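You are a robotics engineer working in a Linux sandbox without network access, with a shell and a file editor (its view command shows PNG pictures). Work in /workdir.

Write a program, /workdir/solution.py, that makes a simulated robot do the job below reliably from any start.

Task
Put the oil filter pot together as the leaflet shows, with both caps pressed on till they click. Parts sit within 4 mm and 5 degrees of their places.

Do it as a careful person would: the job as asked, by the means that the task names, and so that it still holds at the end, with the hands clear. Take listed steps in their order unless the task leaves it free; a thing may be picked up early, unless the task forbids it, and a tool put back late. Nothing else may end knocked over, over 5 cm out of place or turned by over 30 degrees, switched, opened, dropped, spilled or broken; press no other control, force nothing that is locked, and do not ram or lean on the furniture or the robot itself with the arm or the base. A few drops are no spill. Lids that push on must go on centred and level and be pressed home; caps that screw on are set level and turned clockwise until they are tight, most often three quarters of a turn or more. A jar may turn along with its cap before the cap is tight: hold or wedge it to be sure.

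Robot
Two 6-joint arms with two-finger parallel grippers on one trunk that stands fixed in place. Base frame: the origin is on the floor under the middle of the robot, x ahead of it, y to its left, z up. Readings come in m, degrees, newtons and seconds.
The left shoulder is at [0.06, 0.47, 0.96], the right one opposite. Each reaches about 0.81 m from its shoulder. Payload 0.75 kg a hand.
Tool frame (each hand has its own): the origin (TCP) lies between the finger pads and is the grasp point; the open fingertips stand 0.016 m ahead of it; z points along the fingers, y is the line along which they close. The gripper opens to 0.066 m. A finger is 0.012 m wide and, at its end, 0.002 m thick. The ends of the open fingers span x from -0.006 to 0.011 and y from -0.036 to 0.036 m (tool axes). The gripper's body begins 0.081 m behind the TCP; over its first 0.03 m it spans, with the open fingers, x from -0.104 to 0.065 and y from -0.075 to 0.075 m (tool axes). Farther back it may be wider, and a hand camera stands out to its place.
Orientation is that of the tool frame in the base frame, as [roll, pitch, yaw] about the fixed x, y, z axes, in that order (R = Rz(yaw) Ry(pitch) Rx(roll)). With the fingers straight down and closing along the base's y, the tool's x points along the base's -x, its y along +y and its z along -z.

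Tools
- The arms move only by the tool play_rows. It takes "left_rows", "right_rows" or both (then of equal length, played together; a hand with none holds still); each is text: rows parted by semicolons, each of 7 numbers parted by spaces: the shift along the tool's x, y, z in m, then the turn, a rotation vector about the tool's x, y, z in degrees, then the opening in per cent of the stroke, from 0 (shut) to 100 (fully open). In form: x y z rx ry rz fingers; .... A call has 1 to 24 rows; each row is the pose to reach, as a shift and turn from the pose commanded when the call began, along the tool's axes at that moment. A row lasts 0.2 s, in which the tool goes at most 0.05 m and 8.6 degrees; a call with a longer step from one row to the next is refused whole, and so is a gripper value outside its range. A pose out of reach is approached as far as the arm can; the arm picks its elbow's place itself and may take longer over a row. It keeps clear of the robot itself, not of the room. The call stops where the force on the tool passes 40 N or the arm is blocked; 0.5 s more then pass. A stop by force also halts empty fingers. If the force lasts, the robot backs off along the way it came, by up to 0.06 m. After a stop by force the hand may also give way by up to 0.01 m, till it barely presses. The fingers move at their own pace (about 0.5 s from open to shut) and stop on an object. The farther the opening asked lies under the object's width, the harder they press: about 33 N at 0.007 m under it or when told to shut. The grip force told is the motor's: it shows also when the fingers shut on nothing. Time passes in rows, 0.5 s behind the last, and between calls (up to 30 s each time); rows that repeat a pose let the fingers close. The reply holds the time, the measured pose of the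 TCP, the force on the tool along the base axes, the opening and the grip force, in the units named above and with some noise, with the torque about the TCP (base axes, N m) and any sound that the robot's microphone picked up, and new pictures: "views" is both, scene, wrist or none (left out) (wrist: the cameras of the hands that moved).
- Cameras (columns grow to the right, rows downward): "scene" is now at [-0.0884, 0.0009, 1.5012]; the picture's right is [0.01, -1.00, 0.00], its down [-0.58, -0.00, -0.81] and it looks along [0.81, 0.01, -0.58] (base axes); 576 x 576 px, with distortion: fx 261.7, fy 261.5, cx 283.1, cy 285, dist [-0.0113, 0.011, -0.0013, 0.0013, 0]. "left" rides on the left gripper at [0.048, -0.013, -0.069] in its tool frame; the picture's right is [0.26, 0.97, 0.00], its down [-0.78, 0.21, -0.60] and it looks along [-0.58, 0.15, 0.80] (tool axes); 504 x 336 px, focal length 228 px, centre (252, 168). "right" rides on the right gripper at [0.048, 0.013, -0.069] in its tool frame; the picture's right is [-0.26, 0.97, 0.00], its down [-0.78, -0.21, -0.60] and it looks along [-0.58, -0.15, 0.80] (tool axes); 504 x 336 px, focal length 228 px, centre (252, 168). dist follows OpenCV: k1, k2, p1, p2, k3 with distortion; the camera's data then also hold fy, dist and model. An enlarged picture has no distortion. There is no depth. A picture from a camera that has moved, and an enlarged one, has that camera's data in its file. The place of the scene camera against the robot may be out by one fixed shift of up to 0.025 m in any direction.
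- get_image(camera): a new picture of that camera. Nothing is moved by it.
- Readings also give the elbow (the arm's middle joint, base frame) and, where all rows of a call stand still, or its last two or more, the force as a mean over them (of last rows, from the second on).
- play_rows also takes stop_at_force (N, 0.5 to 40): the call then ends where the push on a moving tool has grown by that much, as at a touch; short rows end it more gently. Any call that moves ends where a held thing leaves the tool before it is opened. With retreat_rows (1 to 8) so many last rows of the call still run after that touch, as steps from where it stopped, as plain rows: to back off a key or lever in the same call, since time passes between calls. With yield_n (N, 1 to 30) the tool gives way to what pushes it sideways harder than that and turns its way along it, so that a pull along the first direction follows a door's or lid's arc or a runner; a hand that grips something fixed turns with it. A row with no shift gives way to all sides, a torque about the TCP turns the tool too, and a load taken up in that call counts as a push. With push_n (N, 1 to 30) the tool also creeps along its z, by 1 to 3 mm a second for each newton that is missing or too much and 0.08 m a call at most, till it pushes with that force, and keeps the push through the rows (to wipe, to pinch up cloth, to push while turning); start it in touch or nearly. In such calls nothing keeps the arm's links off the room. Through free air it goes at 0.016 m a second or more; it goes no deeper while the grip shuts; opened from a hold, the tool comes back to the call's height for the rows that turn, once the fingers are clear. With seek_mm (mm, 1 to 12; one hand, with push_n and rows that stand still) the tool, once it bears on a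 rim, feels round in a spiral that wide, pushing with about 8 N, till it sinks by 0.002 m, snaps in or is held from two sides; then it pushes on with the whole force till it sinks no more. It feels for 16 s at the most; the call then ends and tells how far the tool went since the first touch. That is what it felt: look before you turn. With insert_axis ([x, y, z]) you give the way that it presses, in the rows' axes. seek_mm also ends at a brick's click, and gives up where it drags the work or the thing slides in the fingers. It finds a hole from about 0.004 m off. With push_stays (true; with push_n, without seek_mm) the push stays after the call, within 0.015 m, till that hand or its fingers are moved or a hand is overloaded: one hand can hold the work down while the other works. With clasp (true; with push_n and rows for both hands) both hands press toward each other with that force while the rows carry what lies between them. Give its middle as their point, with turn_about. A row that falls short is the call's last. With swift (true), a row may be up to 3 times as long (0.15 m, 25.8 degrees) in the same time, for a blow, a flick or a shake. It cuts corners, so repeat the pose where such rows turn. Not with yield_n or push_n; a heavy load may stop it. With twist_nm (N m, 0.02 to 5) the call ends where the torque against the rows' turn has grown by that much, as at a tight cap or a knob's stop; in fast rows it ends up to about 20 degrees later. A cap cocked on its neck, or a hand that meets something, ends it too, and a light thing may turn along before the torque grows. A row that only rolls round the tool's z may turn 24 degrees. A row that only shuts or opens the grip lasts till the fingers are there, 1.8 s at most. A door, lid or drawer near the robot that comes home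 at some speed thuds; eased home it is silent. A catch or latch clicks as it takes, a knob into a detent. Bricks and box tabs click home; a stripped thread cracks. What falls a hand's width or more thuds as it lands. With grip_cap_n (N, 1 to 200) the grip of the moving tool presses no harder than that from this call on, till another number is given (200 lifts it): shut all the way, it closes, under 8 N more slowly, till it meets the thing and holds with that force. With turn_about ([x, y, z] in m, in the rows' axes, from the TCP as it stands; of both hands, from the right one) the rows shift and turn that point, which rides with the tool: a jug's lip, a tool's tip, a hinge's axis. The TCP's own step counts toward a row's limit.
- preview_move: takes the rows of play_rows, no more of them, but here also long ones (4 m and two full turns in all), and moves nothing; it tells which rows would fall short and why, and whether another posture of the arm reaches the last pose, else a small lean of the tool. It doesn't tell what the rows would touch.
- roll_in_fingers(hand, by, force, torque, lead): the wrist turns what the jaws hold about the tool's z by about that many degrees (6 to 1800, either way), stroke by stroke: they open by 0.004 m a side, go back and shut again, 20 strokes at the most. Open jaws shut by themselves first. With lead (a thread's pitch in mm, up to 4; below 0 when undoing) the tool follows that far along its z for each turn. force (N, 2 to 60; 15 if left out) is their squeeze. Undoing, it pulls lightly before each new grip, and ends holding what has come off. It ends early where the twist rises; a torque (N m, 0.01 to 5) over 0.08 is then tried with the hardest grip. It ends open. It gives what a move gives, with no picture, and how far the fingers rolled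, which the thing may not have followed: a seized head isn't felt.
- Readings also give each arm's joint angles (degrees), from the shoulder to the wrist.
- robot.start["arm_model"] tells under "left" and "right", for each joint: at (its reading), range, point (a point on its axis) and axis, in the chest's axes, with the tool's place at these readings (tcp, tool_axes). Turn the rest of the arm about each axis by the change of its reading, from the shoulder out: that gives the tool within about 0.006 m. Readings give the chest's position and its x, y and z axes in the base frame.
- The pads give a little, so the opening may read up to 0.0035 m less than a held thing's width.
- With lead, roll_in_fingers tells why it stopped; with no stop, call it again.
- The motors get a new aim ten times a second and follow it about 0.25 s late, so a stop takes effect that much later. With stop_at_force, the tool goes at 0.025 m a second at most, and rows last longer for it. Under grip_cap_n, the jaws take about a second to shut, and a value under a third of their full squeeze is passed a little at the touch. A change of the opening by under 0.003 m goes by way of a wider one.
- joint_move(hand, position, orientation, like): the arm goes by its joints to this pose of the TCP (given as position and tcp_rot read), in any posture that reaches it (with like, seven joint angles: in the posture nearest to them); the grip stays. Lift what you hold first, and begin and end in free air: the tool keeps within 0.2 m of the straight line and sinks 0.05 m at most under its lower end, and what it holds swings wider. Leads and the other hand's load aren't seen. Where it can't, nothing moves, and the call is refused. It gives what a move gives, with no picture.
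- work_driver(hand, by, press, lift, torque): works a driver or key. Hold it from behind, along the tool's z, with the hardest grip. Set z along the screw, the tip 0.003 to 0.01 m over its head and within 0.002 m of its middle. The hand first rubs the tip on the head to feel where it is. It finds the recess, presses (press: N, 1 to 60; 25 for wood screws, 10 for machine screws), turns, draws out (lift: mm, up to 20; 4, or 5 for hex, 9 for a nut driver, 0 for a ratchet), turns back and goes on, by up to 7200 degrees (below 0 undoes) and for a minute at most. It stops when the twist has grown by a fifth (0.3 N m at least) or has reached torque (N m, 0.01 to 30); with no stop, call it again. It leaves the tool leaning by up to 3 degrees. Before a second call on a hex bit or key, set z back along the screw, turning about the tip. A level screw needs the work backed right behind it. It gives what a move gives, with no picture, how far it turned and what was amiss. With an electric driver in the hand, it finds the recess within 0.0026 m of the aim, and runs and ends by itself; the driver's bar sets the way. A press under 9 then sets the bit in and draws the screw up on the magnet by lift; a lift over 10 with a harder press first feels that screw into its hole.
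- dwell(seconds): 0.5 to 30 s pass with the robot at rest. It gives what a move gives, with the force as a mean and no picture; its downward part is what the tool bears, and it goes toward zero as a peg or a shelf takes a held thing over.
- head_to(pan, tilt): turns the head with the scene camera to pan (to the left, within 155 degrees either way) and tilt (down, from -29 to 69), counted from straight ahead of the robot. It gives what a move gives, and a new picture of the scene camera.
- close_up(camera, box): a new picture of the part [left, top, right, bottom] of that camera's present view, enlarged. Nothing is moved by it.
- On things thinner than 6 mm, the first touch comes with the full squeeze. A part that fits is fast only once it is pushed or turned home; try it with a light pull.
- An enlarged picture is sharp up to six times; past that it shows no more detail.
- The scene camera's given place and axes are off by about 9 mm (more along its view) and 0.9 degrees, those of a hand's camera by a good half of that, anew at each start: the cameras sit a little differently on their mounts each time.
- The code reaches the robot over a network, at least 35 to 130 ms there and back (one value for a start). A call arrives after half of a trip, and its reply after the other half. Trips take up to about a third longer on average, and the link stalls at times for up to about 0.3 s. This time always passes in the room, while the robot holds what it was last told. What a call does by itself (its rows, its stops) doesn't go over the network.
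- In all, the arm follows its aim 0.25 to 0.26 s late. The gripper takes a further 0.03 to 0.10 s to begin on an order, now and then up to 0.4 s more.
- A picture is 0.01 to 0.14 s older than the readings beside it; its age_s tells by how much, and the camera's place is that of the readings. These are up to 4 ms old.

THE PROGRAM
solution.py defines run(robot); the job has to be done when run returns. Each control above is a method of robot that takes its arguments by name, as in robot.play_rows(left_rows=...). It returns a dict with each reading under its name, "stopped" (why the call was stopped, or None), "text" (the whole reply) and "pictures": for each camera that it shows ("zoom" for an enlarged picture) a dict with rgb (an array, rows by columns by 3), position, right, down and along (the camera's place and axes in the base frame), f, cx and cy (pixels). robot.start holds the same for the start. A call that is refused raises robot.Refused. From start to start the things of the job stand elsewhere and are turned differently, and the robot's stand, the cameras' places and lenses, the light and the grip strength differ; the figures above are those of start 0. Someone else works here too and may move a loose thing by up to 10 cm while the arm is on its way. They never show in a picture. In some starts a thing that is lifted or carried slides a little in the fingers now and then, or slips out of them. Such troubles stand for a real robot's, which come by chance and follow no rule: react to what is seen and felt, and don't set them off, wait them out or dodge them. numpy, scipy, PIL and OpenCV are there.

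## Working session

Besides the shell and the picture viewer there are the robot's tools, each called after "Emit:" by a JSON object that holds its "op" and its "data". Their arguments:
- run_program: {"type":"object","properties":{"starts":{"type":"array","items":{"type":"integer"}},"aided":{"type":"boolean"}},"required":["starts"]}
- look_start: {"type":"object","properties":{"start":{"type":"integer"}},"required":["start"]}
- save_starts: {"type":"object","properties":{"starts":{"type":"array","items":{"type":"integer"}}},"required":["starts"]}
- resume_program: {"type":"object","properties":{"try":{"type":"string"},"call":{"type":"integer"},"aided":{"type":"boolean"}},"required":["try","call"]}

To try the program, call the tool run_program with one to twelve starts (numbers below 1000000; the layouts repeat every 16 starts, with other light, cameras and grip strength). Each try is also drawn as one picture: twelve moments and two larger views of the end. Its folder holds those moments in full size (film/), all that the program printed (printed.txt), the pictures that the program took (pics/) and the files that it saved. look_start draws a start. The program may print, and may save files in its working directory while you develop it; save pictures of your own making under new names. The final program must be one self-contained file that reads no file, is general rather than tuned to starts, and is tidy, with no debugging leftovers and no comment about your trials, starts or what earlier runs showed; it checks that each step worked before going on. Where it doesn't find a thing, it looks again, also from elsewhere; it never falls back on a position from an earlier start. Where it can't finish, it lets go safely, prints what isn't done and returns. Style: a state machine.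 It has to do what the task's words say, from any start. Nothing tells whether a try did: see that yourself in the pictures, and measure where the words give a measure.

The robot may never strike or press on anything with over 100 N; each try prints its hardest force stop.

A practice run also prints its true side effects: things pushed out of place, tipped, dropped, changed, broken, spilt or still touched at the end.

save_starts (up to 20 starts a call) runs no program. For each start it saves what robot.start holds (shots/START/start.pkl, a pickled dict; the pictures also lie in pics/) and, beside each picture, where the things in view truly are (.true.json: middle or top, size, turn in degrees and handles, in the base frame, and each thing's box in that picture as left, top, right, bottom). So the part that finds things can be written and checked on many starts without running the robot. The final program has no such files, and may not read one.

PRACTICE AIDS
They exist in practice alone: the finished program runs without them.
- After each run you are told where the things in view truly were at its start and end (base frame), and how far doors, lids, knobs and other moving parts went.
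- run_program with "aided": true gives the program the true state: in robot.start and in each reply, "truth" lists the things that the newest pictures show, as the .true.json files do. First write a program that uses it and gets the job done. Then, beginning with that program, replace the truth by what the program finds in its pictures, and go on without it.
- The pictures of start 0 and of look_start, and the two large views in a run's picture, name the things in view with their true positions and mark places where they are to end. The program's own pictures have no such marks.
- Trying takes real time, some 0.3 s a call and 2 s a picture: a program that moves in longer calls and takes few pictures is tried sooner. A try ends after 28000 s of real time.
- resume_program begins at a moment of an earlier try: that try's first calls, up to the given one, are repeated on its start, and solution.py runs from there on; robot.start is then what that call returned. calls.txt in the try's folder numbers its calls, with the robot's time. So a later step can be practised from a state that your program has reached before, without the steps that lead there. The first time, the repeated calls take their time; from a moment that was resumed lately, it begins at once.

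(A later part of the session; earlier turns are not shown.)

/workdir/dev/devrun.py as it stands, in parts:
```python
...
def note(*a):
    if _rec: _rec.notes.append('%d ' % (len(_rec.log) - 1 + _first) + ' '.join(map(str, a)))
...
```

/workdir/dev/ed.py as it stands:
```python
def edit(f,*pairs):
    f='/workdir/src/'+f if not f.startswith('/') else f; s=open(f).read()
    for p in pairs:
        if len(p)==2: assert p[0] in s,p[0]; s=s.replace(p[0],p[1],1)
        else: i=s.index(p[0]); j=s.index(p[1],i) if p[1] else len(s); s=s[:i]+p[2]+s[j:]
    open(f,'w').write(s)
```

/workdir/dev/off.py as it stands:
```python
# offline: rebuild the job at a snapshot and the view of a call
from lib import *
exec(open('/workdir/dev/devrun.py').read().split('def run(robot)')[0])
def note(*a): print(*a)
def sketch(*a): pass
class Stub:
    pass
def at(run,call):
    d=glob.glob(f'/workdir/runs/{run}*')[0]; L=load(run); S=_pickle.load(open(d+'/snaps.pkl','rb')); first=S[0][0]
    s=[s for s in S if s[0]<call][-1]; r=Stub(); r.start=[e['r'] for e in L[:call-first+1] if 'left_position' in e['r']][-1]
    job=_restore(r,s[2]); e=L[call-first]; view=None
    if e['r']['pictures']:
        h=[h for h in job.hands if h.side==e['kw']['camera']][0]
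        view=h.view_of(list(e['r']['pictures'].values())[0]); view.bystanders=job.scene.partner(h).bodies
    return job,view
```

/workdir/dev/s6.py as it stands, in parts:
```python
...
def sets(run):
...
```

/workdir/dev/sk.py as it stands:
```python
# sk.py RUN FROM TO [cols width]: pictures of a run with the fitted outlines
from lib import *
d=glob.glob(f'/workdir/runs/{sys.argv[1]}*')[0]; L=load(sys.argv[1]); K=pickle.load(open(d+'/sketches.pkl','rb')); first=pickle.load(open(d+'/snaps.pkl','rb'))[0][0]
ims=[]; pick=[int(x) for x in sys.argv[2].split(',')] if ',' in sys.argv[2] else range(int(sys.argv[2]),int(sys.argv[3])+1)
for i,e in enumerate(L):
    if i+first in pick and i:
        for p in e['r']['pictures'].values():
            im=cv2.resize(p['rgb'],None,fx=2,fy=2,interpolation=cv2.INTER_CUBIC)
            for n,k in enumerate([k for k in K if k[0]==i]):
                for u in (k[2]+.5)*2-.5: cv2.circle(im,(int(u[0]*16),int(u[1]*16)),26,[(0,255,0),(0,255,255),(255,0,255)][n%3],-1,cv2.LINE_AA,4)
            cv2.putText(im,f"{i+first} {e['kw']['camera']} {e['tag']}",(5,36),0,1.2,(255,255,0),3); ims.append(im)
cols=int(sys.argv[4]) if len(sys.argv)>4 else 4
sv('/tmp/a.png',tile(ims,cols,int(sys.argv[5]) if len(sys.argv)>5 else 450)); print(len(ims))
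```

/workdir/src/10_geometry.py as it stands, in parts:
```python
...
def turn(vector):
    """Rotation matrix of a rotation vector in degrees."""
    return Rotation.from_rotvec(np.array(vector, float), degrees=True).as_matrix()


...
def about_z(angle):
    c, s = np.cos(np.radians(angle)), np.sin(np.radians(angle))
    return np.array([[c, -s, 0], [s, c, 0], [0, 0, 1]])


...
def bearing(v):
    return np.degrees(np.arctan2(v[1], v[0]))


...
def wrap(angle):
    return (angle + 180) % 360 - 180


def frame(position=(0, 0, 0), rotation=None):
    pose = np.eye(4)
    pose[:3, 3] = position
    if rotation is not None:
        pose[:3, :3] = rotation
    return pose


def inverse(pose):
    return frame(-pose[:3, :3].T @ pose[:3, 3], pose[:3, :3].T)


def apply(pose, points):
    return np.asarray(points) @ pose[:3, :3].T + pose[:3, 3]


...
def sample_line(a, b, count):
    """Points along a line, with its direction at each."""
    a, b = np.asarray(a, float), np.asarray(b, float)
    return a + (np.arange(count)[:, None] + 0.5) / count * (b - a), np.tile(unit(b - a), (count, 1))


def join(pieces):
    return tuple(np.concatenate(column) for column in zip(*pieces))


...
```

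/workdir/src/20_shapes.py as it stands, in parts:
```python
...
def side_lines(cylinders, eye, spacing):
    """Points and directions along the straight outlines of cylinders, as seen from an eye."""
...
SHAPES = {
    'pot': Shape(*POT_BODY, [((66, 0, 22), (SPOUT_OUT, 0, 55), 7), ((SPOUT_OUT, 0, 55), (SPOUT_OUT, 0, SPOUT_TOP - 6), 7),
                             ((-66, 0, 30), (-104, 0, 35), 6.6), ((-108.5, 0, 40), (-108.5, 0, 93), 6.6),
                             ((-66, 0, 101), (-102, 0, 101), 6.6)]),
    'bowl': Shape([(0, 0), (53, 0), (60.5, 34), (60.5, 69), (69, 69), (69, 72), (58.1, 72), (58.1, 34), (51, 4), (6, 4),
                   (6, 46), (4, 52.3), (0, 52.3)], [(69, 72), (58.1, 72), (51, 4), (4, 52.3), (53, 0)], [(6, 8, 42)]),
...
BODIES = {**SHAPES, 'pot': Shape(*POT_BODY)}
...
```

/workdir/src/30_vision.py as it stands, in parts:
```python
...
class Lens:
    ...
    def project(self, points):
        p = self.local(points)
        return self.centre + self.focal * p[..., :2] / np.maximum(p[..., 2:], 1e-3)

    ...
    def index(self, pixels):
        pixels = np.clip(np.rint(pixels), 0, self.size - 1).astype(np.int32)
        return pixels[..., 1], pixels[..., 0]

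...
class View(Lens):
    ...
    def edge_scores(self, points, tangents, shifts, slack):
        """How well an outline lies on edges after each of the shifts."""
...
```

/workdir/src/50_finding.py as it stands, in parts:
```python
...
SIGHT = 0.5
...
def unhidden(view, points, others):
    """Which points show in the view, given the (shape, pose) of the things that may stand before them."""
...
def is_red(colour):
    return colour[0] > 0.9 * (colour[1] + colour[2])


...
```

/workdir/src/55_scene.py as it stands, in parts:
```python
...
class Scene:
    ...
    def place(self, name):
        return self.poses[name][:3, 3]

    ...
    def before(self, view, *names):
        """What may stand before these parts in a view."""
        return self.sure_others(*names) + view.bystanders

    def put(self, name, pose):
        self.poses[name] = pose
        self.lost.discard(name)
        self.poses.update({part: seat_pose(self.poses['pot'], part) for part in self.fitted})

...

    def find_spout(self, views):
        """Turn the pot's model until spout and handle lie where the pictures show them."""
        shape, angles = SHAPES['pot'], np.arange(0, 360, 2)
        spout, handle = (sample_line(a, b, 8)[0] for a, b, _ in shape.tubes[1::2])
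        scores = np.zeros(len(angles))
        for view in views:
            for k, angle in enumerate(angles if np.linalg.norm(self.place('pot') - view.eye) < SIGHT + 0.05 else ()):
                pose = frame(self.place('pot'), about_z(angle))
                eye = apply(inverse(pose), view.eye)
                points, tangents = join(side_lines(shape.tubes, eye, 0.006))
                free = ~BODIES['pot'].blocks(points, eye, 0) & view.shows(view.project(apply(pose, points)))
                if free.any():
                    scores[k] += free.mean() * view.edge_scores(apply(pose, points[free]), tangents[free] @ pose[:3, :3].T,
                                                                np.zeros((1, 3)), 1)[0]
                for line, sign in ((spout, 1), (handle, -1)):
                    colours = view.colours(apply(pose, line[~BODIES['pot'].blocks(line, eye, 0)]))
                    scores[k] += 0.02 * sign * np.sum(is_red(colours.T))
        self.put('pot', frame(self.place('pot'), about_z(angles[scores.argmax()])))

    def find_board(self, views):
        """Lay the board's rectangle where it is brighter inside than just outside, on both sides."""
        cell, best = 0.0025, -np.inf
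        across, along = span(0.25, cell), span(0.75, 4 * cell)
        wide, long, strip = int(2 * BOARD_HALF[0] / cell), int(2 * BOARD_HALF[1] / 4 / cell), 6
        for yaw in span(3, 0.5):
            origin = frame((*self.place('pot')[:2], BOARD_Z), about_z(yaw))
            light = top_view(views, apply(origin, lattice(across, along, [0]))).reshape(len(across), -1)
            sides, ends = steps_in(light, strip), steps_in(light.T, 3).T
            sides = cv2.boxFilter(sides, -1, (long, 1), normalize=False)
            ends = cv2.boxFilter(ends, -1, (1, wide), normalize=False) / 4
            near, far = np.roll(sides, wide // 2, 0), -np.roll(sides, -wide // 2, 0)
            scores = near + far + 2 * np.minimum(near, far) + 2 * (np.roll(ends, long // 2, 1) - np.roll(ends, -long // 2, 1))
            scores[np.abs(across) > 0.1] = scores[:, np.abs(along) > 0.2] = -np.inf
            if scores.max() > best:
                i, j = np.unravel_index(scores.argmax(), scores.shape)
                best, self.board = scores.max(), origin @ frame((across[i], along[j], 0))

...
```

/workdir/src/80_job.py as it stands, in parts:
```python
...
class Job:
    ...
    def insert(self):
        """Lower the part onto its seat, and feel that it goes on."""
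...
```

```bash
cd /workdir; cut -c1-200 runs/018_start11/notes.txt | head -260
```

```text
104 == CHOOSE 0s cpu 1
104 PLAN cartridge left True 2.9 lean 5 [ 408.  108. 1010.]
104 == APPROACH 0s cpu 1
104 go left 2 4
106 closely left cartridge [-0.7  2.9 -0.3  0.9  0.3]
106 == GRASP 6s cpu 1
111 down False [ 0.2 -0.5  0.1] 0.0518 True
112 == CARRY 18s cpu 1
112 go left 3 8
114 == ALIGN 29s cpu 2
115    left cartridge sup 0.65 seen 0.80 [ 0.2 -0.2 -0.7  0.3 -0.7]
115    left bowl sup 0.90 seen 0.46 [ 0.6 -0.1 -2.1 -0.4  0.5]
115 measured [0, 1] [-1.   0.9  0. ] 127.1 1.5
118    left cartridge sup 0.61 seen 0.79 [-0.3  0.3  0.8  0.4  0.1]
118    left bowl sup 0.92 seen 0.45 [-0.2  0.3  0.2 -0.1  0.1]
118 measured [0, 1] [ 0.6  0.5 -0. ] 115.5 0.5
118 == INSERT 39s cpu 2
119 inserted False 86.3 86.5 [3.9, -5.1, 0.8] [ 1.  -0.7 -0. ] False
119 == RELEASE 43s cpu 2
121 == INSPECT 47s cpu 2
123    left cartridge sup 0.83 seen 0.79 [-0.4  0.   0.2  1.5  0.5]
123    left bowl sup 0.87 seen 0.64 [ 0.4 -0.5  0.1  0.  -0. ]
123 measured [0, 1] [ 0.8 -0.5 -0. ] 78.6 1.6
123 SITS cartridge True False
123 == CHOOSE 50s cpu 3
123 PLAN clamp cap left True 0.6 lean 5 [ 408.  108. 1023.]
123 == APPROACH 50s cpu 3
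123 go left 3 4
125 closely left clamp cap [0.5 2.7 0.1 0.6 1.2]
125 == GRASP 57s cpu 3
129 down False [0.1 0.4 2.6] 0.0326 True
130 == CARRY 69s cpu 3
130 go left 2 3
131 == ALIGN 78s cpu 3
132    left clamp cap sup 0.85 seen 0.73 [-0.4  0.6  0.  -0.6 -0.2]
132    left bowl sup 0.88 seen 0.47 [ 0.3  0.8 -2.  -0.3  0.5]
132 measured [0, 1] [ 1.4  3.2 -0. ] 130.7 1.4
135 nudged [-0.4  0.1  0. ] 111.8
136    left clamp cap sup 0.93 seen 0.71 [-0.3 -0.4 -0.3 -0.3  0.1]
136    left bowl sup 0.89 seen 0.45 [-0.3  0.1 -0.4 -0.1  0.1]
136 measured [0, 1] [-0.3  0.7 -0. ] 111.8 0.4
136 == INSERT 91s cpu 4
137 inserted False 99.0 94 [4.8, -5.4, 6.1] [ 0.4  0.  -0. ] False
137 == PRESS 97s cpu 4
138 push 9 98.7 [3.8, -3.1, 11.5] [ 0.3 -0.  -0. ] False
139 HEARD snap
139 push 12 98.3 [2.6, -3.0, 13.7] [ 0.2 -0.5  0. ] True
140 eased 98.2 [1.3, -0.9, 12.8] True
140 == RELEASE 129s cpu 4
142 == INSPECT 134s cpu 4
144    left clamp cap sup 0.94 seen 0.71 [-1.   1.7  2.1 -0.2 -0.1]
144    left bowl sup 0.88 seen 0.52 [-0.5  1.3  0.5 -0.  -0.1]
144 measured [0, 1] [ 0.4 -0.4 -0. ] 98.5 0.2
144 SITS clamp cap True True
144 == CHOOSE 137s cpu 4
144 PLAN strainer left True 3.2 lean 35 [ 407.  109. 1040.]
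144 == APPROACH 137s cpu 4
144 go right 1 21
145 go left 3 3
147 closely left strainer [ 1.2 -0.8 -3.5 -0.3  0.5]
147 == GRASP 147s cpu 5
151 down False [-0.1 -0.9 -0.4] 0.0126 True
152 == CARRY 162s cpu 5
152 go left 3 0
154 face right 0.35 0.72
154 go right 1 21
155 == ALIGN 179s cpu 5
156    left strainer sup 0.83 seen 0.57 [-0.1  0.2 -0.2  0.1  0.1]
156    left bowl sup 0.00 seen 0.00 [0. 0. 0. 0. 0.]
157    right strainer sup 0.70 seen 0.73 [-0.2  0.7  2.1  0.3 -0.5]
157    right bowl sup 0.81 seen 0.41 [ 0.8  2.   2.  -0.  -0.2]
157 measured [0, 0, 1] [-0.2  0.2  0. ] 152.8 1.0
160    left strainer sup 0.84 seen 0.57 [-0.1  0.3  0.3  0.1  0.1]
160    left bowl sup 0.00 seen 0.00 [0. 0. 0. 0. 0.]
161    right strainer sup 0.79 seen 0.79 [-0.2  0.6  2.7  0.3 -0.4]
161    right bowl sup 0.83 seen 0.27 [ 0.2  0.2  2.9  0.1 -0.4]
161 measured [0, 0, 1] [-1.1 -0.7  0. ] 130.3 0.4
161 == INSERT 193s cpu 7
162 inserted False 114.0 111 [2.1, -2.1, -0.2] [ 0.4 -1.4  0. ] False
162 == RELEASE 197s cpu 7
164 == INSPECT 202s cpu 7
166    left strainer sup 0.90 seen 0.72 [-1.2  0.4 -0.2  0.1  0.2]
166    left bowl sup 0.00 seen 0.00 [0. 0. 0. 0. 0.]
167    right strainer sup 0.83 seen 0.98 [-1.   1.4  2.2  0.2 -0.4]
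167    right bowl sup 0.00 seen 0.00 [-1.1  1.6 -3.  -0.2  0.8]
167 measured [0, 0] [ 1.2 -0.4 -0. ] 113.9 0.2
167 SITS strainer True False
167 == CHOOSE 206s cpu 7
167 PLAN lid right True 6.5 lean 55 [ 407.  110. 1049.]
167 == APPROACH 206s cpu 7
167 go right 1 14
169 closely right lid [-0.1 -0.1 -0.4  0.4  2.5]
169 == GRASP 211s cpu 8
177 down False [-0.9  1.6  3.2] 0.0289 True
178 == CARRY 237s cpu 8
178 go left 1 14
179 go right 3 3
180 face left 0.23 0.55
180 go left 1 21
181 == ALIGN 274s cpu 8
182    right lid sup 0.65 seen 0.46 [ 1.6  0.1 -0.1 -0.3  1.1]
182    right strainer sup 0.00 seen 0.00 [0. 0. 0. 0. 0.]
183    left lid sup 0.74 seen 0.88 [-1.7 -4.6 -2.3  1.5 -0.8]
183    left strainer sup 0.00 seen 0.00 [-0.  -3.1 -7.8  0.   0. ]
183 measured [0, 0] [-1.  -1.5  0. ] 137.3 2.1
183 == CHOOSE 277s cpu 9
183 == SEARCH 277s cpu 9
183 search pot left 0.24 0.56 [0.41 0.1  1.07]
184 search pot left -0.01 0.56 [0.41 0.07 1.07]
184 go left 1 21
186 search pot left -0.06 0.4 [0.39 0.13 1.07]
187 search pot left -0.09 0.4 [0.39 0.13 1.07]
188 search pot left -0.1 0.4 [0.39 0.13 1.07]
189 search pot left -0.1 0.4 [0.39 0.13 1.07]
190 search pot left -0.1 0.4 [0.39 0.13 1.07]
191 search pot left -0.1 0.4 [0.39 0.13 1.07]
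192 search pot left -0.1 0.4 [0.39 0.13 1.07]
193 search pot left 0.4 1.0 [ 0.38 -0.24  1.07]
193 go left 3 -3
196 search pot left 0.57 0.92 [0.41 0.4  1.07]
196 go left 2 0
200 closely left strainer False
200 search pot left -1.1 0.0 [ 0.36 -0.49  1.06]
202 closely left strainer False
202 search pot left -0.1 0.43 [0.41 0.04 1.07]
202 go left 2 3
204 search pot left -0.71 0.0 [ 0.43 -0.49  1.06]
205 == SET_DOWN 357s cpu 18
205 go left 2 3
206 go right 3 3
210 set down False [-0.3  1.1 -0.4] 0.0289
212 == CHOOSE 386s cpu 18
212 == SEARCH 386s cpu 18
212 search pot left 0.65 0.92 [0.41 0.1  1.07]
212 go left 1 21
215 closely left strainer [ 0.2 -0.1 -0.1  0.1  0. ]
215 == CHOOSE 395s cpu 19
215 PLAN lid right True 6.5 lean 55 [ 403.  108. 1047.]
215 == APPROACH 395s cpu 20
215 go right 1 15
217 closely right lid [-2.1 -0.8 -0.5  0.3  2.4]
217 == GRASP 398s cpu 20
222 down False [ 0.8  0.4 -0.7] 0.0289 True
223 == CARRY 412s cpu 20
223 go left 1 21
224 go right 3 3
225 face left 0.19 0.48
225 go left 1 21
226 == ALIGN 435s cpu 20
227    right lid sup 0.66 seen 0.43 [-0.6 -2.6 -0.6  1.7 -0.7]
227    right strainer sup 0.00 seen 0.00 [0. 0. 0. 0. 0.]
228    left lid sup 0.75 seen 0.85 [-1.7 -4.7 -3.3  1.  -0.8]
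228    left strainer sup 0.39 seen 0.35 [-3.6 11.8 16.2 -2.9  4.1]
228 measured [0, 0] [ 3.3 -1.2  0. ] 137.3 0.5
228 == CHOOSE 437s cpu 21
228 == SEARCH 437s cpu 21
228 search pot left 0.21 0.46 [0.41 0.1  1.07]
229 search pot left 0.03 0.64 [0.41 0.07 1.07]
229 go left 1 16
231 search pot left -0.09 0.57 [0.39 0.07 1.07]
232 search pot left -0.1 0.72 [0.41 0.16 1.07]
232 go left 2 8
234 search pot left -0.13 0.48 [0.39 0.07 1.07]
236 closely left strainer False
236 search pot left -0.17 0.48 [0.39 0.07 1.07]
237 search pot left -0.17 0.48 [0.39 0.07 1.07]
238 search pot left -0.17 0.48 [0.39 0.07 1.07]
239 search pot left 0.37 1.0 [ 0.38 -0.24  1.07]
239 go left 2 0
241 search pot left 0.6 0.9 [0.41 0.42 1.07]
241 go left 3 1
244 search pot left -0.25 0.4 [0.39 0.07 1.07]
244 go left 1 10
246 search pot left -0.86 0.0 [ 0.36 -0.49  1.06]
247 search pot left -0.1 0.34 [0.39 0.07 1.07]
248 search pot left -0.71 0.22 [ 0.43 -0.49  1.06]
249 == SET_DOWN 509s cpu 29
249 go right 2 0
252 set down False [ 1.3  1.3 -0.3] 0.0289
254 == CHOOSE 532s cpu 30
254 == SEARCH 532s cpu 30
254 search pot left 0.77 0.74 [0.41 0.1  1.07]
256 closely left strainer [-0.  -0.  -0.1 -0.1 -0. ]
256 == CHOOSE 536s cpu 31
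256 PLAN lid right True 6.5 lean 55 [ 406.  106. 1049.]
256 == APPROACH 536s cpu 31
256 go right 1 14
258 closely right lid [-2.3 -0.3 -0.5  0.5  2.4]
258 == GRASP 539s cpu 32
263 down False [-0.  -0.9 -0.6] 0.0289 True
264 == CARRY 555s cpu 32
264 go left 1 21
265 go right 3 3
266 face left 0.24 0.67
266 go left 1 21
267 == ALIGN 579s cpu 32
268    right lid sup 0.64 seen 0.51 [ 4.3  2.  -0.6 -0.8  1.4]
268    right strainer sup 0.00 seen 0.00 [0. 0. 0. 0. 0.]
269    left lid sup 0.73 seen 0.93 [-0.5 -4.5 -1.2  1.1 -1.2]
269    left strainer sup 0.85 seen 0.35 [ 2.1 -0.4  2.2 -0.   0.1]
269 measured [0, 0, 1] [ 3.3  2.5 -0.1] 143.1 0.7
272 nudged [-0.1 -0.2  0. ] 130.5
273    right lid sup 0.60 seen 0.53 [ 0.2 -0.2  0.2 -0.3  0.6]
273    right strainer sup 0.00 seen 0.00 [0. 0. 0. 0. 0.]
274    left lid sup 0.74 seen 0.91 [-4.5 -6.3 -0.4  1.4 -2. ]
274    left strainer sup 0.85 seen 0.17 [-4.9 -3.1  3.  -0.2 -0.7]
274 measured [0, 0] [-0.2  0.1  0. ] 130.7 0.8
274 == INSERT 594s cpu 34
275 inserted False 124.4 120.4 [5.8, 8.8, 2.7] [-0.1 -0.9  0. ] False
275 == RELEASE 599s cpu 34
277 == INSPECT 603s cpu 34
279    right lid sup 0.57 seen 0.41 [-3.5 -2.1  1.  -0.1  0.2]
279    right strainer sup 0.00 seen 0.00 [0. 0. 0. 0. 0.]
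280    left lid sup 0.79 seen 1.00 [-4.9 -6.   0.3  0.6 -1.1]
280    left strainer sup 0.00 seen 0.00 [-4.9 -8.5  2.   0.3 -1.1]
280 measured [0, 0] [ 3.5  2.1 -0.1] 124.3 0.1
280 SITS lid False False
280 == CHOOSE 607s cpu 34
280 PLAN lid left True 1.4 lean 20 [ 406.  106. 1049.]
280 == APPROACH 607s cpu 34
280 go right 1 10
281 go left 1 16
283 closely left lid [-2.5 -3.2 -4.2  0.6 -1.2]
283 == GRASP 616s cpu 34
288 down False [ 0.4 -0.2 -2.2] 0.0289 True
289 == CARRY 634s cpu 34
289 go left 1 3
290 face right 0.23 0.67
290 go right 1 21
291 == ALIGN 643s cpu 35
292    left lid sup 0.70 seen 0.50 [-0.4  1.  -0.5 -0.4  0. ]
292    left strainer sup 0.00 seen 0.00 [0. 0. 0. 0. 0.]
293    right lid sup 0.74 seen 0.92 [-0.2  2.3  2.1  0.5 -0.3]
293    right strainer sup 0.57 seen 0.47 [ 0.2  2.3  2.3  0.  -0.2]
293 measured [0, 0, 1] [ 0.1  0.6 -0. ] 152.0 0.2
296    left lid sup 0.72 seen 0.49 [-0.5 -0.  -0.  -0.1  0.1]
296    left strainer sup 0.00 seen 0.00 [0. 0. 0. 0. 0.]
297    right lid sup 0.70 seen 0.92 [-0.2  0.8  3.2  0.6 -0.2]
297    right strainer sup 0.81 seen 0.22 [ 0.3  1.6  2.2  0.  -0.1]
297 measured [0, 0, 1] [ 0.3  1.1 -0. ] 137.1 0.3
298 nudged [ 2.  -0.5  0. ] 136.7
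299 nudged [-1.7 -1.5  0. ] 136.4
300 nudged [-1.7 -1.6  0. ] 136.7
301 nudged [ 0.7  1.  -0. ] 137.1
302 nudged [ 0.5  0.7 -0. ] 136.6
303 nudged [ 1.   0.4 -0. ] 137.2
304    left lid sup 0.73 seen 0.49 [ 0.3  0.4 -0.2 -0.2  0.2]
304    left strainer sup 0.00 seen 0.00 [0. 0. 0. 0. 0.]
305    right lid sup 0.71 seen 0.92 [ 0.6  0.9  3.3  0.6 -0.2]
305    right strainer sup 0.76 seen 0.25 [0.4 1.3 2.6 0.3 0.1]
305 measured [0, 0, 1] [ 0.8  0.6 -0. ] 137.7 0.2
305 == INSERT 669s cpu 36
306 inserted False 124.0 120.4 [5.5, -4.6, 4.0] [-0.3 -0.7  0. ] False
306 == RELEASE 674s cpu 36
308 == INSPECT 678s cpu 36
310    left lid sup 0.79 seen 0.69 [0.1 0.3 1.2 0.4 0.1]
310    left strainer sup 0.00 seen 0.00 [0. 0. 0. 0. 0.]
311    right lid sup 0.72 seen 1.00 [ 0.3  0.7  4.1  0.9 -0.5]
311    right strainer sup 0.00 seen 0.00 [-0.3 -0.7 -1.1  0.   0. ]
311 measured [0, 0] [-0.1 -0.3  0. ] 124.6 0.5
```

```bash
cd /workdir; cut -c1-200 runs/018_start11/notes.txt | sed -n 261,480p; cd dev; python3 sk.py 018 182,183,228,269,274,279,280,293,297 0 3 640
```

```text
311 SITS lid True False
311 == CHOOSE 682s cpu 37
311 PLAN spout cap left True 1.7 lean 15 [ 300.  102. 1028.]
311 == APPROACH 682s cpu 37
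311 go left 1 6
313 closely left spout cap False
313 face left 0.84 1.0
313 go left 1 6
315 closely left spout cap False
315 == SEARCH 694s cpu 38
315 search spout cap left 0.8 0.76 [0.34 0.43 0.94]
317 closely left spout cap False
317 search spout cap left 0.69 0.84 [0.36 0.43 0.94]
317 go left 1 21
320 closely left spout cap [-0.8  1.   1.2 -0.2  1.1]
320 == CHOOSE 703s cpu 40
320 PLAN spout cap left True 1.4 lean 0 [ 300.  102. 1028.]
320 == APPROACH 703s cpu 40
320 go left 1 19
323 closely left spout cap [-1.2  2.  -3.1  0.3 -0.1]
323 == GRASP 713s cpu 40
330 down False [-0.2 -1.4  3.4] 0.0218 True
331 == CARRY 729s cpu 40
331 go left 2 1
332 face right 0.6 0.78
332 == ALIGN 737s cpu 40
333    left spout cap sup 0.81 seen 0.67 [ 0.8  0.3  1.5 -1.4  1.4]
333    left spout sup 0.16 seen 0.51 [ 2.   0.7  2.9 -0.8 -0.1]
334    right spout cap sup 0.99 seen 0.20 [ 2.7  4.6  2.7 -1.2  0.1]
334    right spout sup 0.02 seen 0.91 [-1.3  1.8  1.1 -0.1 -0. ]
334 measured [0] [-2.8  4.6  0. ] 137.7 1.7
334 == CHOOSE 740s cpu 41
334 == SEARCH 740s cpu 41
334 search pot right 0.54 0.72 [0.41 0.1  1.1 ]
334 go right 1 21
337 closely right lid [-0.3 -0.1  0.3  0.1  0. ]
337 == CHOOSE 749s cpu 42
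337 PLAN spout cap left False 4.7 lean 1 [311. 221. 926.]
337 == SET_DOWN 749s cpu 42
337 go left 2 -3
340 set down False [-0.5 -2.1 -3.1] 0.0218
342 == CHOOSE 765s cpu 43
342 PLAN spout cap left True 4.6 lean 35 [ 511.  134. 1030.]
342 == APPROACH 765s cpu 43
342 go left 2 1
344 closely left spout cap [ 2.2 -0.9 -0.4 -0.4 -0.6]
344 == GRASP 771s cpu 43
349 down True [12.4  7.7 31.8] 0.0429 False
351 == CHOOSE 800s cpu 43
351 == SEARCH 800s cpu 43
351 search spout cap left 0.72 0.73 [0.35 0.26 0.94]
351 go left 1 8
354 closely left spout cap [ 0.4  1.9  1.5  0.4 -0.6]
354 == CHOOSE 807s cpu 45
354 PLAN spout cap left True 4.5 lean 35 [ 511.  134. 1030.]
354 == APPROACH 807s cpu 45
354 go left 1 9
356 closely left spout cap [-1.5  2.  -2.   0.   0.2]
356 == GRASP 813s cpu 45
360 down False [0.7 0.6 2. ] 0.0218 True
361 == CARRY 825s cpu 46
361 go left 3 3
362 face right 0.56 0.85
362 == ALIGN 835s cpu 46
363    left spout cap sup 0.68 seen 0.71 [-0.5  1.5  0.4  1.7  0.4]
363    left spout sup 0.08 seen 0.76 [ 6.9 -2.8  2.2  0.3  0.2]
364    right spout cap sup 0.84 seen 0.66 [-0.9 -2.3  3.   0.1  0.5]
364    right spout sup 0.15 seen 0.53 [-7.6 -0.5 -6.4  0.1 -0. ]
364 measured [0, 0] [-2.6 -2.   0. ] 136.0 1.8
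364 == CHOOSE 837s cpu 46
364 == SEARCH 837s cpu 46
364 search pot right 0.68 0.79 [0.41 0.1  1.1 ]
366 closely right lid [-0.2  0.2  0.3 -0.1  0.1]
366 == CHOOSE 842s cpu 48
366 PLAN spout cap left True 1.5 lean 35 [ 512.  134. 1030.]
366 == CARRY 842s cpu 48
366 go left 1 3
367 face right 0.56 0.85
367 == ALIGN 845s cpu 48
368    left spout cap sup 0.67 seen 0.70 [-0.2  1.5  0.3  1.8  0.4]
368    left spout sup 0.08 seen 0.74 [ 5.4 -1.6  5.6  0.1  0.2]
369    right spout cap sup 0.82 seen 0.69 [-1.1 -2.7  3.3 -0.1  0.3]
369    right spout sup 0.12 seen 0.49 [-6.9 -4.5 -7.1  0.6 -0.5]
369 measured [0, 0] [-0.6 -0.3  0. ] 136.5 1.5
369 == CHOOSE 848s cpu 48
369 == SEARCH 848s cpu 48
369 search pot right 0.68 0.79 [0.41 0.1  1.1 ]
371 closely right lid [-0.2  0.2  0.3 -0.1  0.1]
371 == CHOOSE 853s cpu 50
371 PLAN spout cap left True 1.5 lean 35 [ 512.  134. 1030.]
371 == CARRY 853s cpu 50
371 go left 1 3
372 face right 0.56 0.85
372 == ALIGN 856s cpu 50
373    left spout cap sup 0.70 seen 0.71 [-0.3  1.1  0.5  1.7  0.3]
373    left spout sup 0.09 seen 0.69 [ 2.3  2.6  9.5 -0.2 -0.3]
374    right spout cap sup 0.81 seen 0.69 [-1.  -2.6  3.1 -0.1  0.3]
374    right spout sup 0.16 seen 0.42 [-8.   0.5 -7.3 -0.1  0. ]
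374 measured [0, 0] [ 0.9 -0.4  0. ] 136.5 1.5
374 == CHOOSE 859s cpu 50
374 == SEARCH 859s cpu 50
374 search pot right 0.68 0.79 [0.41 0.1  1.1 ]
376 closely right lid [-0.3  0.1  0.4 -0.1  0.1]
376 == CHOOSE 864s cpu 52
376 PLAN spout cap left True 1.5 lean 35 [ 512.  133. 1030.]
376 == CARRY 864s cpu 52
376 go left 1 3
377 face right 0.56 0.85
377 == ALIGN 867s cpu 52
378    left spout cap sup 0.69 seen 0.70 [0.1 1.2 0.5 1.6 0.7]
378    left spout sup 0.09 seen 0.72 [ 4.6  5.9 12.4 -0.1 -1. ]
379    right spout cap sup 0.82 seen 0.66 [-0.9 -2.7  3.5 -0.1  0.7]
379    right spout sup 0.18 seen 0.44 [-7.1  2.  -8.3 -0.   0. ]
379 measured [0, 0] [ 0.9 -1.3  0. ] 138.1 1.5
379 == CHOOSE 870s cpu 52
379 == SEARCH 870s cpu 52
379 search pot right 0.68 0.79 [0.41 0.1  1.1 ]
381 closely right lid [-0.2  0.2  0.3 -0.1  0.1]
381 == CHOOSE 875s cpu 54
381 PLAN spout cap left True 1.5 lean 35 [ 512.  134. 1030.]
381 == CARRY 875s cpu 54
381 go left 1 3
382 face right 0.56 0.85
382 == ALIGN 879s cpu 54
383    left spout cap sup 0.71 seen 0.71 [0.1 1.5 0.7 1.8 0.2]
383    left spout sup 0.11 seen 0.73 [ 7.3  4.1 10.5  0.5 -1.6]
384    right spout cap sup 0.86 seen 0.65 [-0.9 -2.5  3.   0.   0.5]
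384    right spout sup 0.19 seen 0.54 [ -1.1   1.8 -14.2  -1.    0.6]
384 measured [0, 0] [ 1.3 -1.8  0. ] 138.4 1.8
384 == CHOOSE 882s cpu 54
384 == SEARCH 882s cpu 54
384 search pot right 0.68 0.79 [0.41 0.1  1.1 ]
386 closely right lid [-0.3  0.3  0.3 -0.1  0.1]
386 == CHOOSE 887s cpu 56
386 PLAN spout cap left True 1.5 lean 35 [ 512.  134. 1030.]
386 == CARRY 887s cpu 56
386 go left 1 3
387 face right 0.56 0.85
387 == ALIGN 890s cpu 56
388    left spout cap sup 0.70 seen 0.70 [-0.3  1.8  0.8  1.8  0.2]
388    left spout sup 0.08 seen 0.77 [ 7.7 -3.8  4.7  0.3  0.2]
389    right spout cap sup 0.64 seen 0.67 [-1.9 -2.   3.   0.6  1.6]
389    right spout sup 0.12 seen 0.53 [-4.  -4.6 -9.3 -0.5 -0.5]
389 measured [0, 0] [-0.6 -1.7  0. ] 138.6 1.8
389 == CHOOSE 893s cpu 57
389 == SEARCH 893s cpu 57
389 search pot right 0.68 0.79 [0.41 0.1  1.1 ]
391 closely right lid [-0.3  0.4  0.3 -0.4  0.1]
391 == CHOOSE 898s cpu 58
391 PLAN spout cap left True 1.5 lean 35 [ 512.  134. 1030.]
391 == CARRY 898s cpu 58
391 go left 1 3
392 face right 0.54 0.83
392 == ALIGN 902s cpu 58
393    left spout cap sup 0.67 seen 0.70 [-0.4  1.2  0.5  2.   0.4]
393    left spout sup 0.09 seen 0.83 [ 5.9  0.3  4.3 -0.1  0.2]
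394    right spout cap sup 0.63 seen 0.67 [-2.1 -2.2  3.2  0.6  1.4]
394    right spout sup 0.18 seen 0.48 [-7.  -3.7 -7.   0.3 -0.4]
394 measured [0, 0] [ 0.9 -0.7  0. ] 139.7 1.9
394 == CHOOSE 905s cpu 59
394 == SEARCH 905s cpu 59
394 search pot right 0.68 0.79 [0.41 0.1  1.1 ]
396 closely right lid [-0.3  0.3  0.3 -0.1  0.1]
396 == CHOOSE 909s cpu 60
396 PLAN spout cap left True 1.5 lean 35 [ 512.  134. 1030.]
396 == CARRY 909s cpu 60
396 go left 1 3
397 face right 0.54 0.83
397 == ALIGN 913s cpu 60
398    left spout cap sup 0.72 seen 0.70 [-0.4  1.5  0.8  1.5  0.6]
398    left spout sup 0.09 seen 0.83 [ 5.2  2.   6.1 -0.1 -0.1]
399    right spout cap sup 0.81 seen 0.68 [-0.9 -2.7  3.2 -0.2  0.2]
399    right spout sup 0.21 seen 0.52 [ -1.3   3.9 -14.2  -1.2   0.4]
399 measured [0, 0] [ 0.6 -0.9  0. ] 140.9 1.2
399 == CHOOSE 917s cpu 61
399 == SEARCH 917s cpu 61
399 search pot right 0.68 0.79 [0.41 0.1  1.1 ]
401 closely right lid [-0.3  0.1  0.3 -0.1  0.3]
401 == CHOOSE 921s cpu 62
401 PLAN spout cap left True 1.5 lean 35 [ 512.  134. 1030.]
401 == CARRY 921s cpu 62
401 go left 1 3
402 face right 0.54 0.83
402 == ALIGN 926s cpu 62
403    left spout cap sup 0.69 seen 0.71 [-0.2  1.5  1.   1.5  0.5]
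403    left spout sup 0.15 seen 0.61 [ 2.6  6.9 11.5 -0.9 -0. ]
404    right spout cap sup 0.85 seen 0.67 [-0.9 -2.7  3.4 -0.1  0.5]
404    right spout sup 0.11 seen 0.56 [ -1.   -1.7 -13.7  -0.3   0.1]
404 measured [0, 0] [-0.7 -0.3  0. ] 133.0 1.3
404 == CHOOSE 929s cpu 63
404 == SEARCH 929s cpu 63
404 search pot right 0.68 0.79 [0.41 0.1  1.1 ]
406 closely right lid [-0.4  0.3  0.5 -0.8  0.2]
406 == CHOOSE 934s cpu 64
406 == GIVE_UP 934s cpu 64
406 go left 2 -4
409 set down True [-0.5 -1.6 -0.6] 0.0218
411 == WITHDRAW 956s cpu 64
411 go left 1 4
412 go right 1 21
413 END the step CHOOSE did not work in 24 tries
9
```

View /tmp/a.png

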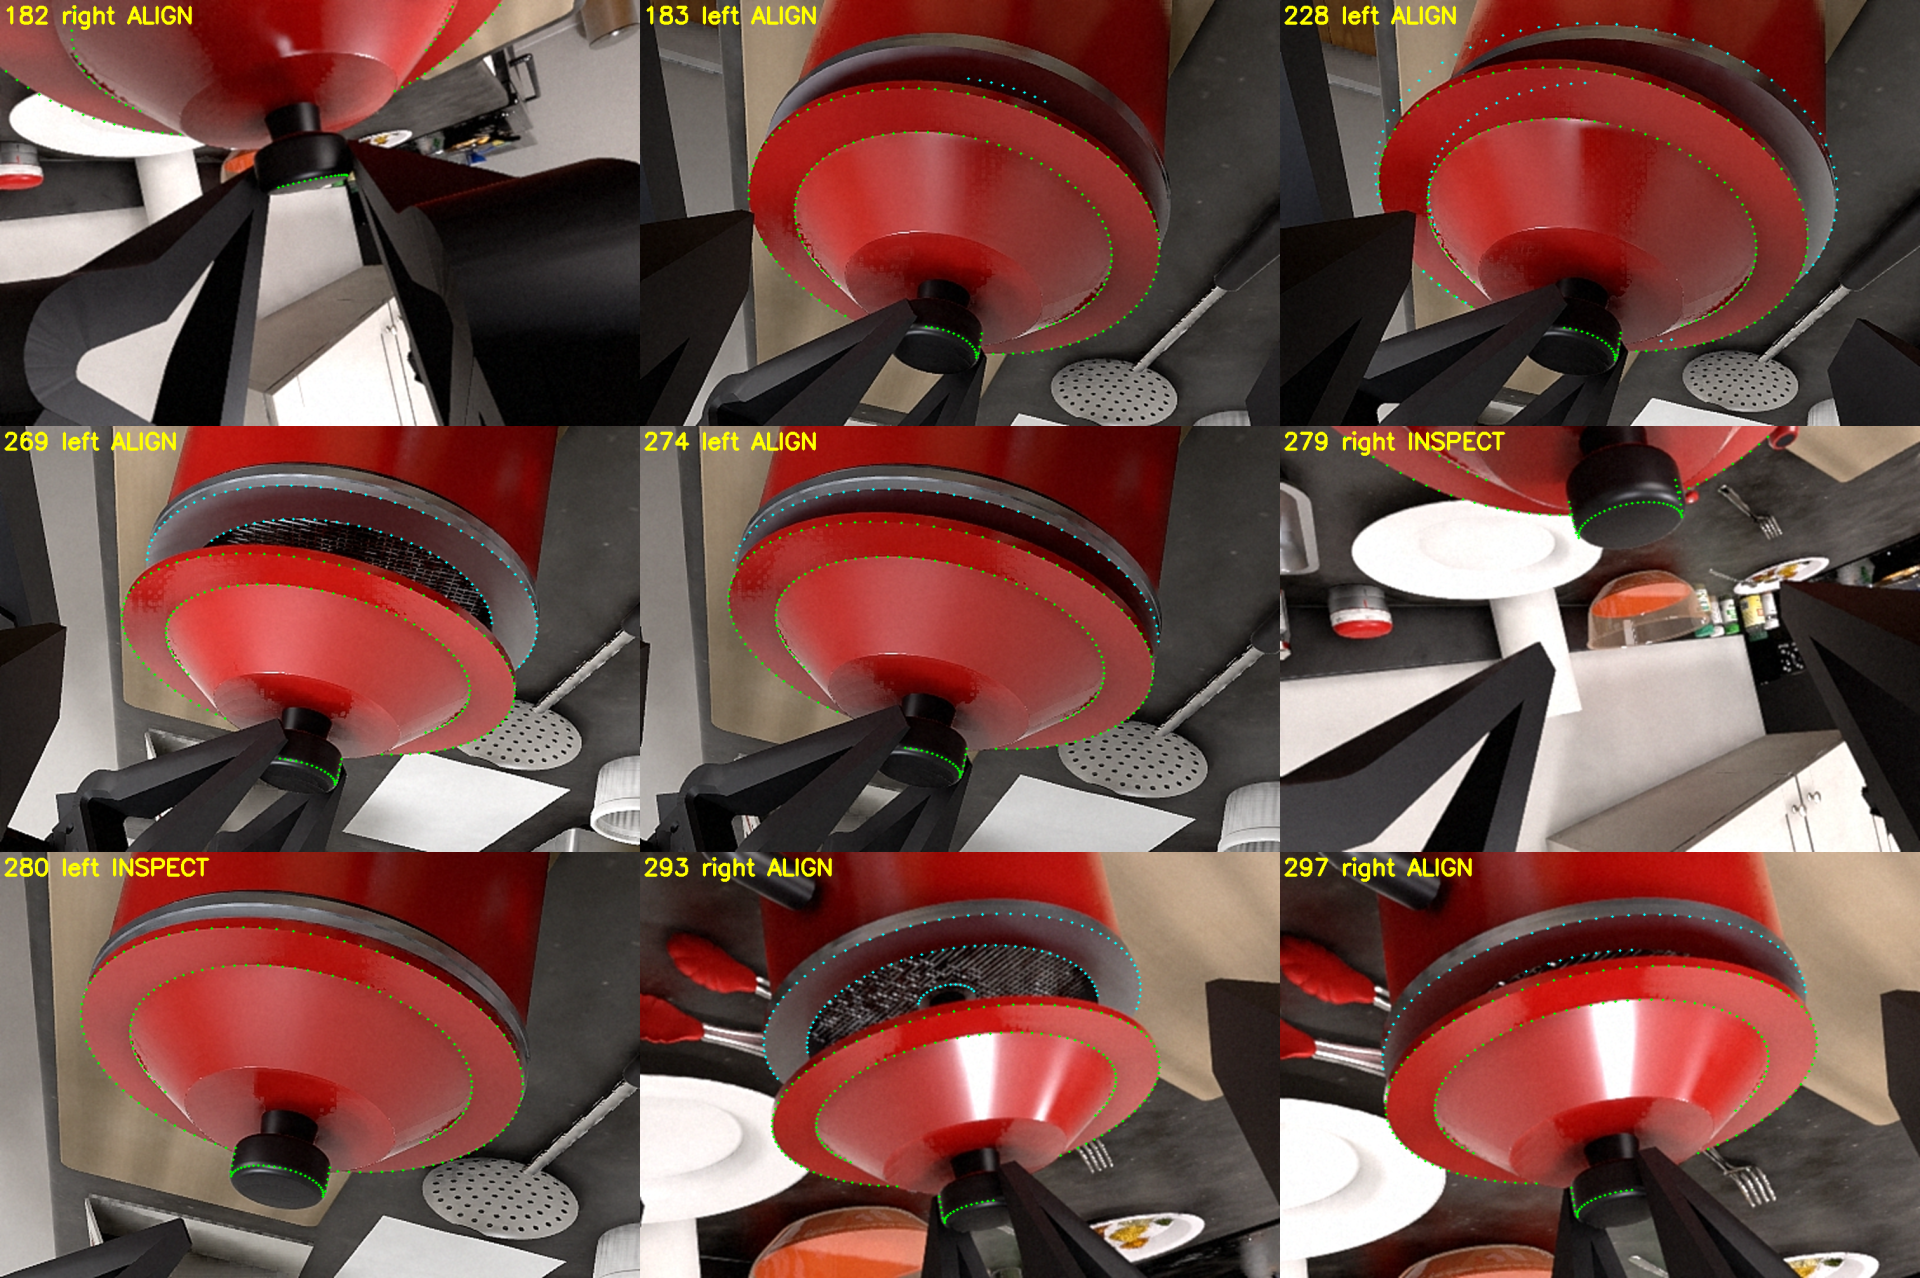

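```bash
cd /workdir/dev; export OMP_NUM_THREADS=1 OPENBLAS_NUM_THREADS=1; python3 - <<'E'
from ed import edit
edit('55_scene.py',("    def find_spout(self, views):","    def find_board",'''    def find_spout(self, views, habit=0.0):
        """Turn the pot's model until spout and handle lie where the pictures show them, the one red and the other not.

        habit is what it counts for that the pot has kept its turn.
        """
        shape, angles = SHAPES['pot'], np.arange(0, 360, 2)
        spout, handle = (sample_line(a, b, 8)[0] for a, b, _ in shape.tubes[1::2])
        scores = habit * np.exp(-(wrap(angles - bearing(self.poses['pot'][:, 0])) / 12) ** 2)
        for view in views:
            others = self.before(view, 'pot') + [(BODIES['pot'], self.poses['pot'])]
            for k, angle in enumerate(angles if np.linalg.norm(self.place('pot') - view.eye) < SIGHT + 0.05 else ()):
                pose = frame(self.place('pot'), about_z(angle))
                points, tangents = join(side_lines(shape.tubes, apply(inverse(pose), view.eye), 0.006))
                points = apply(pose, np.vstack([spout, handle, points]))
                free = unhidden(view, points, others)
                wrong = is_red(view.rgb[view.index(view.project(points[:16]))].T.astype(float)) != (np.arange(16) < 8)
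                scores[k] -= 0.03 * np.sum(wrong & free[:16])
                if free[16:].any():
                    scores[k] += free[16:].mean() * view.edge_scores(
                        points[16:][free[16:]], tangents[free[16:]] @ pose[:3, :3].T, np.zeros((1, 3)), 1)[0]
        note('spout', angles[scores.argmax()], scores.max().round(2), scores[np.abs(wrap(angles - angles[scores.argmax()])) > 20].max().round(2))
        self.put('pot', frame(self.place('pot'), about_z(angles[scores.argmax()])))

'''))
E
cat > /tmp/d5.py <<'E'
import sys; sys.path.insert(0,'/workdir/dev')
from s6 import *
for c in (214,255,336,365):
    job,v=off.at('018',c); S=job.scene; S.lost.clear(); print(c,S.place('pot').round(3)); S.find_spout([v])
for run in sys.argv[1:]:
    S,V,T=sets(run); print(run,round(bearing(T['pot'][:,0]))%360); t0=time.time(); S.find_spout(V); print(time.time()-t0)
    for v in V: S.find_spout([v])
E
python3 /tmp/d5.py 017 008_start9 > /tmp/o1 & python3 /tmp/d5.py 008_start10 > /tmp/o2; wait; cat /tmp/o1 | tr '\n' '|'; echo; tail -n +9 /tmp/o2 | tr '\n' '|'
```

```text
214 [0.407 0.11  0.926]|spout 86 0.18 0.01|255 [0.403 0.108 0.923]|spout 58 0.0 0.0|336 [0.406 0.106 0.926]|spout 90 0.05 0.01|365 [0.409 0.108 0.928]|spout 90 0.06 0.01|017 90|spout 88 0.57 -0.18|3.83267879486084|spout 90 0.1 0.01|spout 90 0.08 0.04|spout 90 0.15 0.06|spout 0 0.0 0.0|spout 88 0.1 0.04|spout 88 0.05 0.03|spout 102 0.01 0.01|spout 88 0.14 0.06|spout 262 0.08 0.08|spout 90 0.76 -0.49|008_start9 90|spout 90 0.76 -0.49|4.108905792236328|spout 90 0.16 0.05|spout 92 0.17 0.05|spout 90 0.19 0.01|spout 90 0.09 0.05|spout 0 0.0 0.0|spout 214 0.01 0.0|spout 88 0.19 0.06|spout 0 0.0 0.0|spout 90 0.09 0.01|spout 246 0.09 0.05|spout 0 0.0 0.0|spout 98 0.1 0.01|
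spout 90 0.87 -0.16|008_start10 90|spout 90 0.87 -0.16|4.1341564655303955|spout 0 0.0 0.0|spout 92 0.18 0.03|spout 90 0.17 0.04|spout 90 0.11 0.04|spout 0 0.0 0.0|spout 90 0.11 0.02|spout 92 0.04 0.02|spout 0 0.0 0.0|spout 204 0.05 0.05|spout 88 0.1 0.08|spout 0 0.0 0.0|spout 90 0.18 0.04|
```

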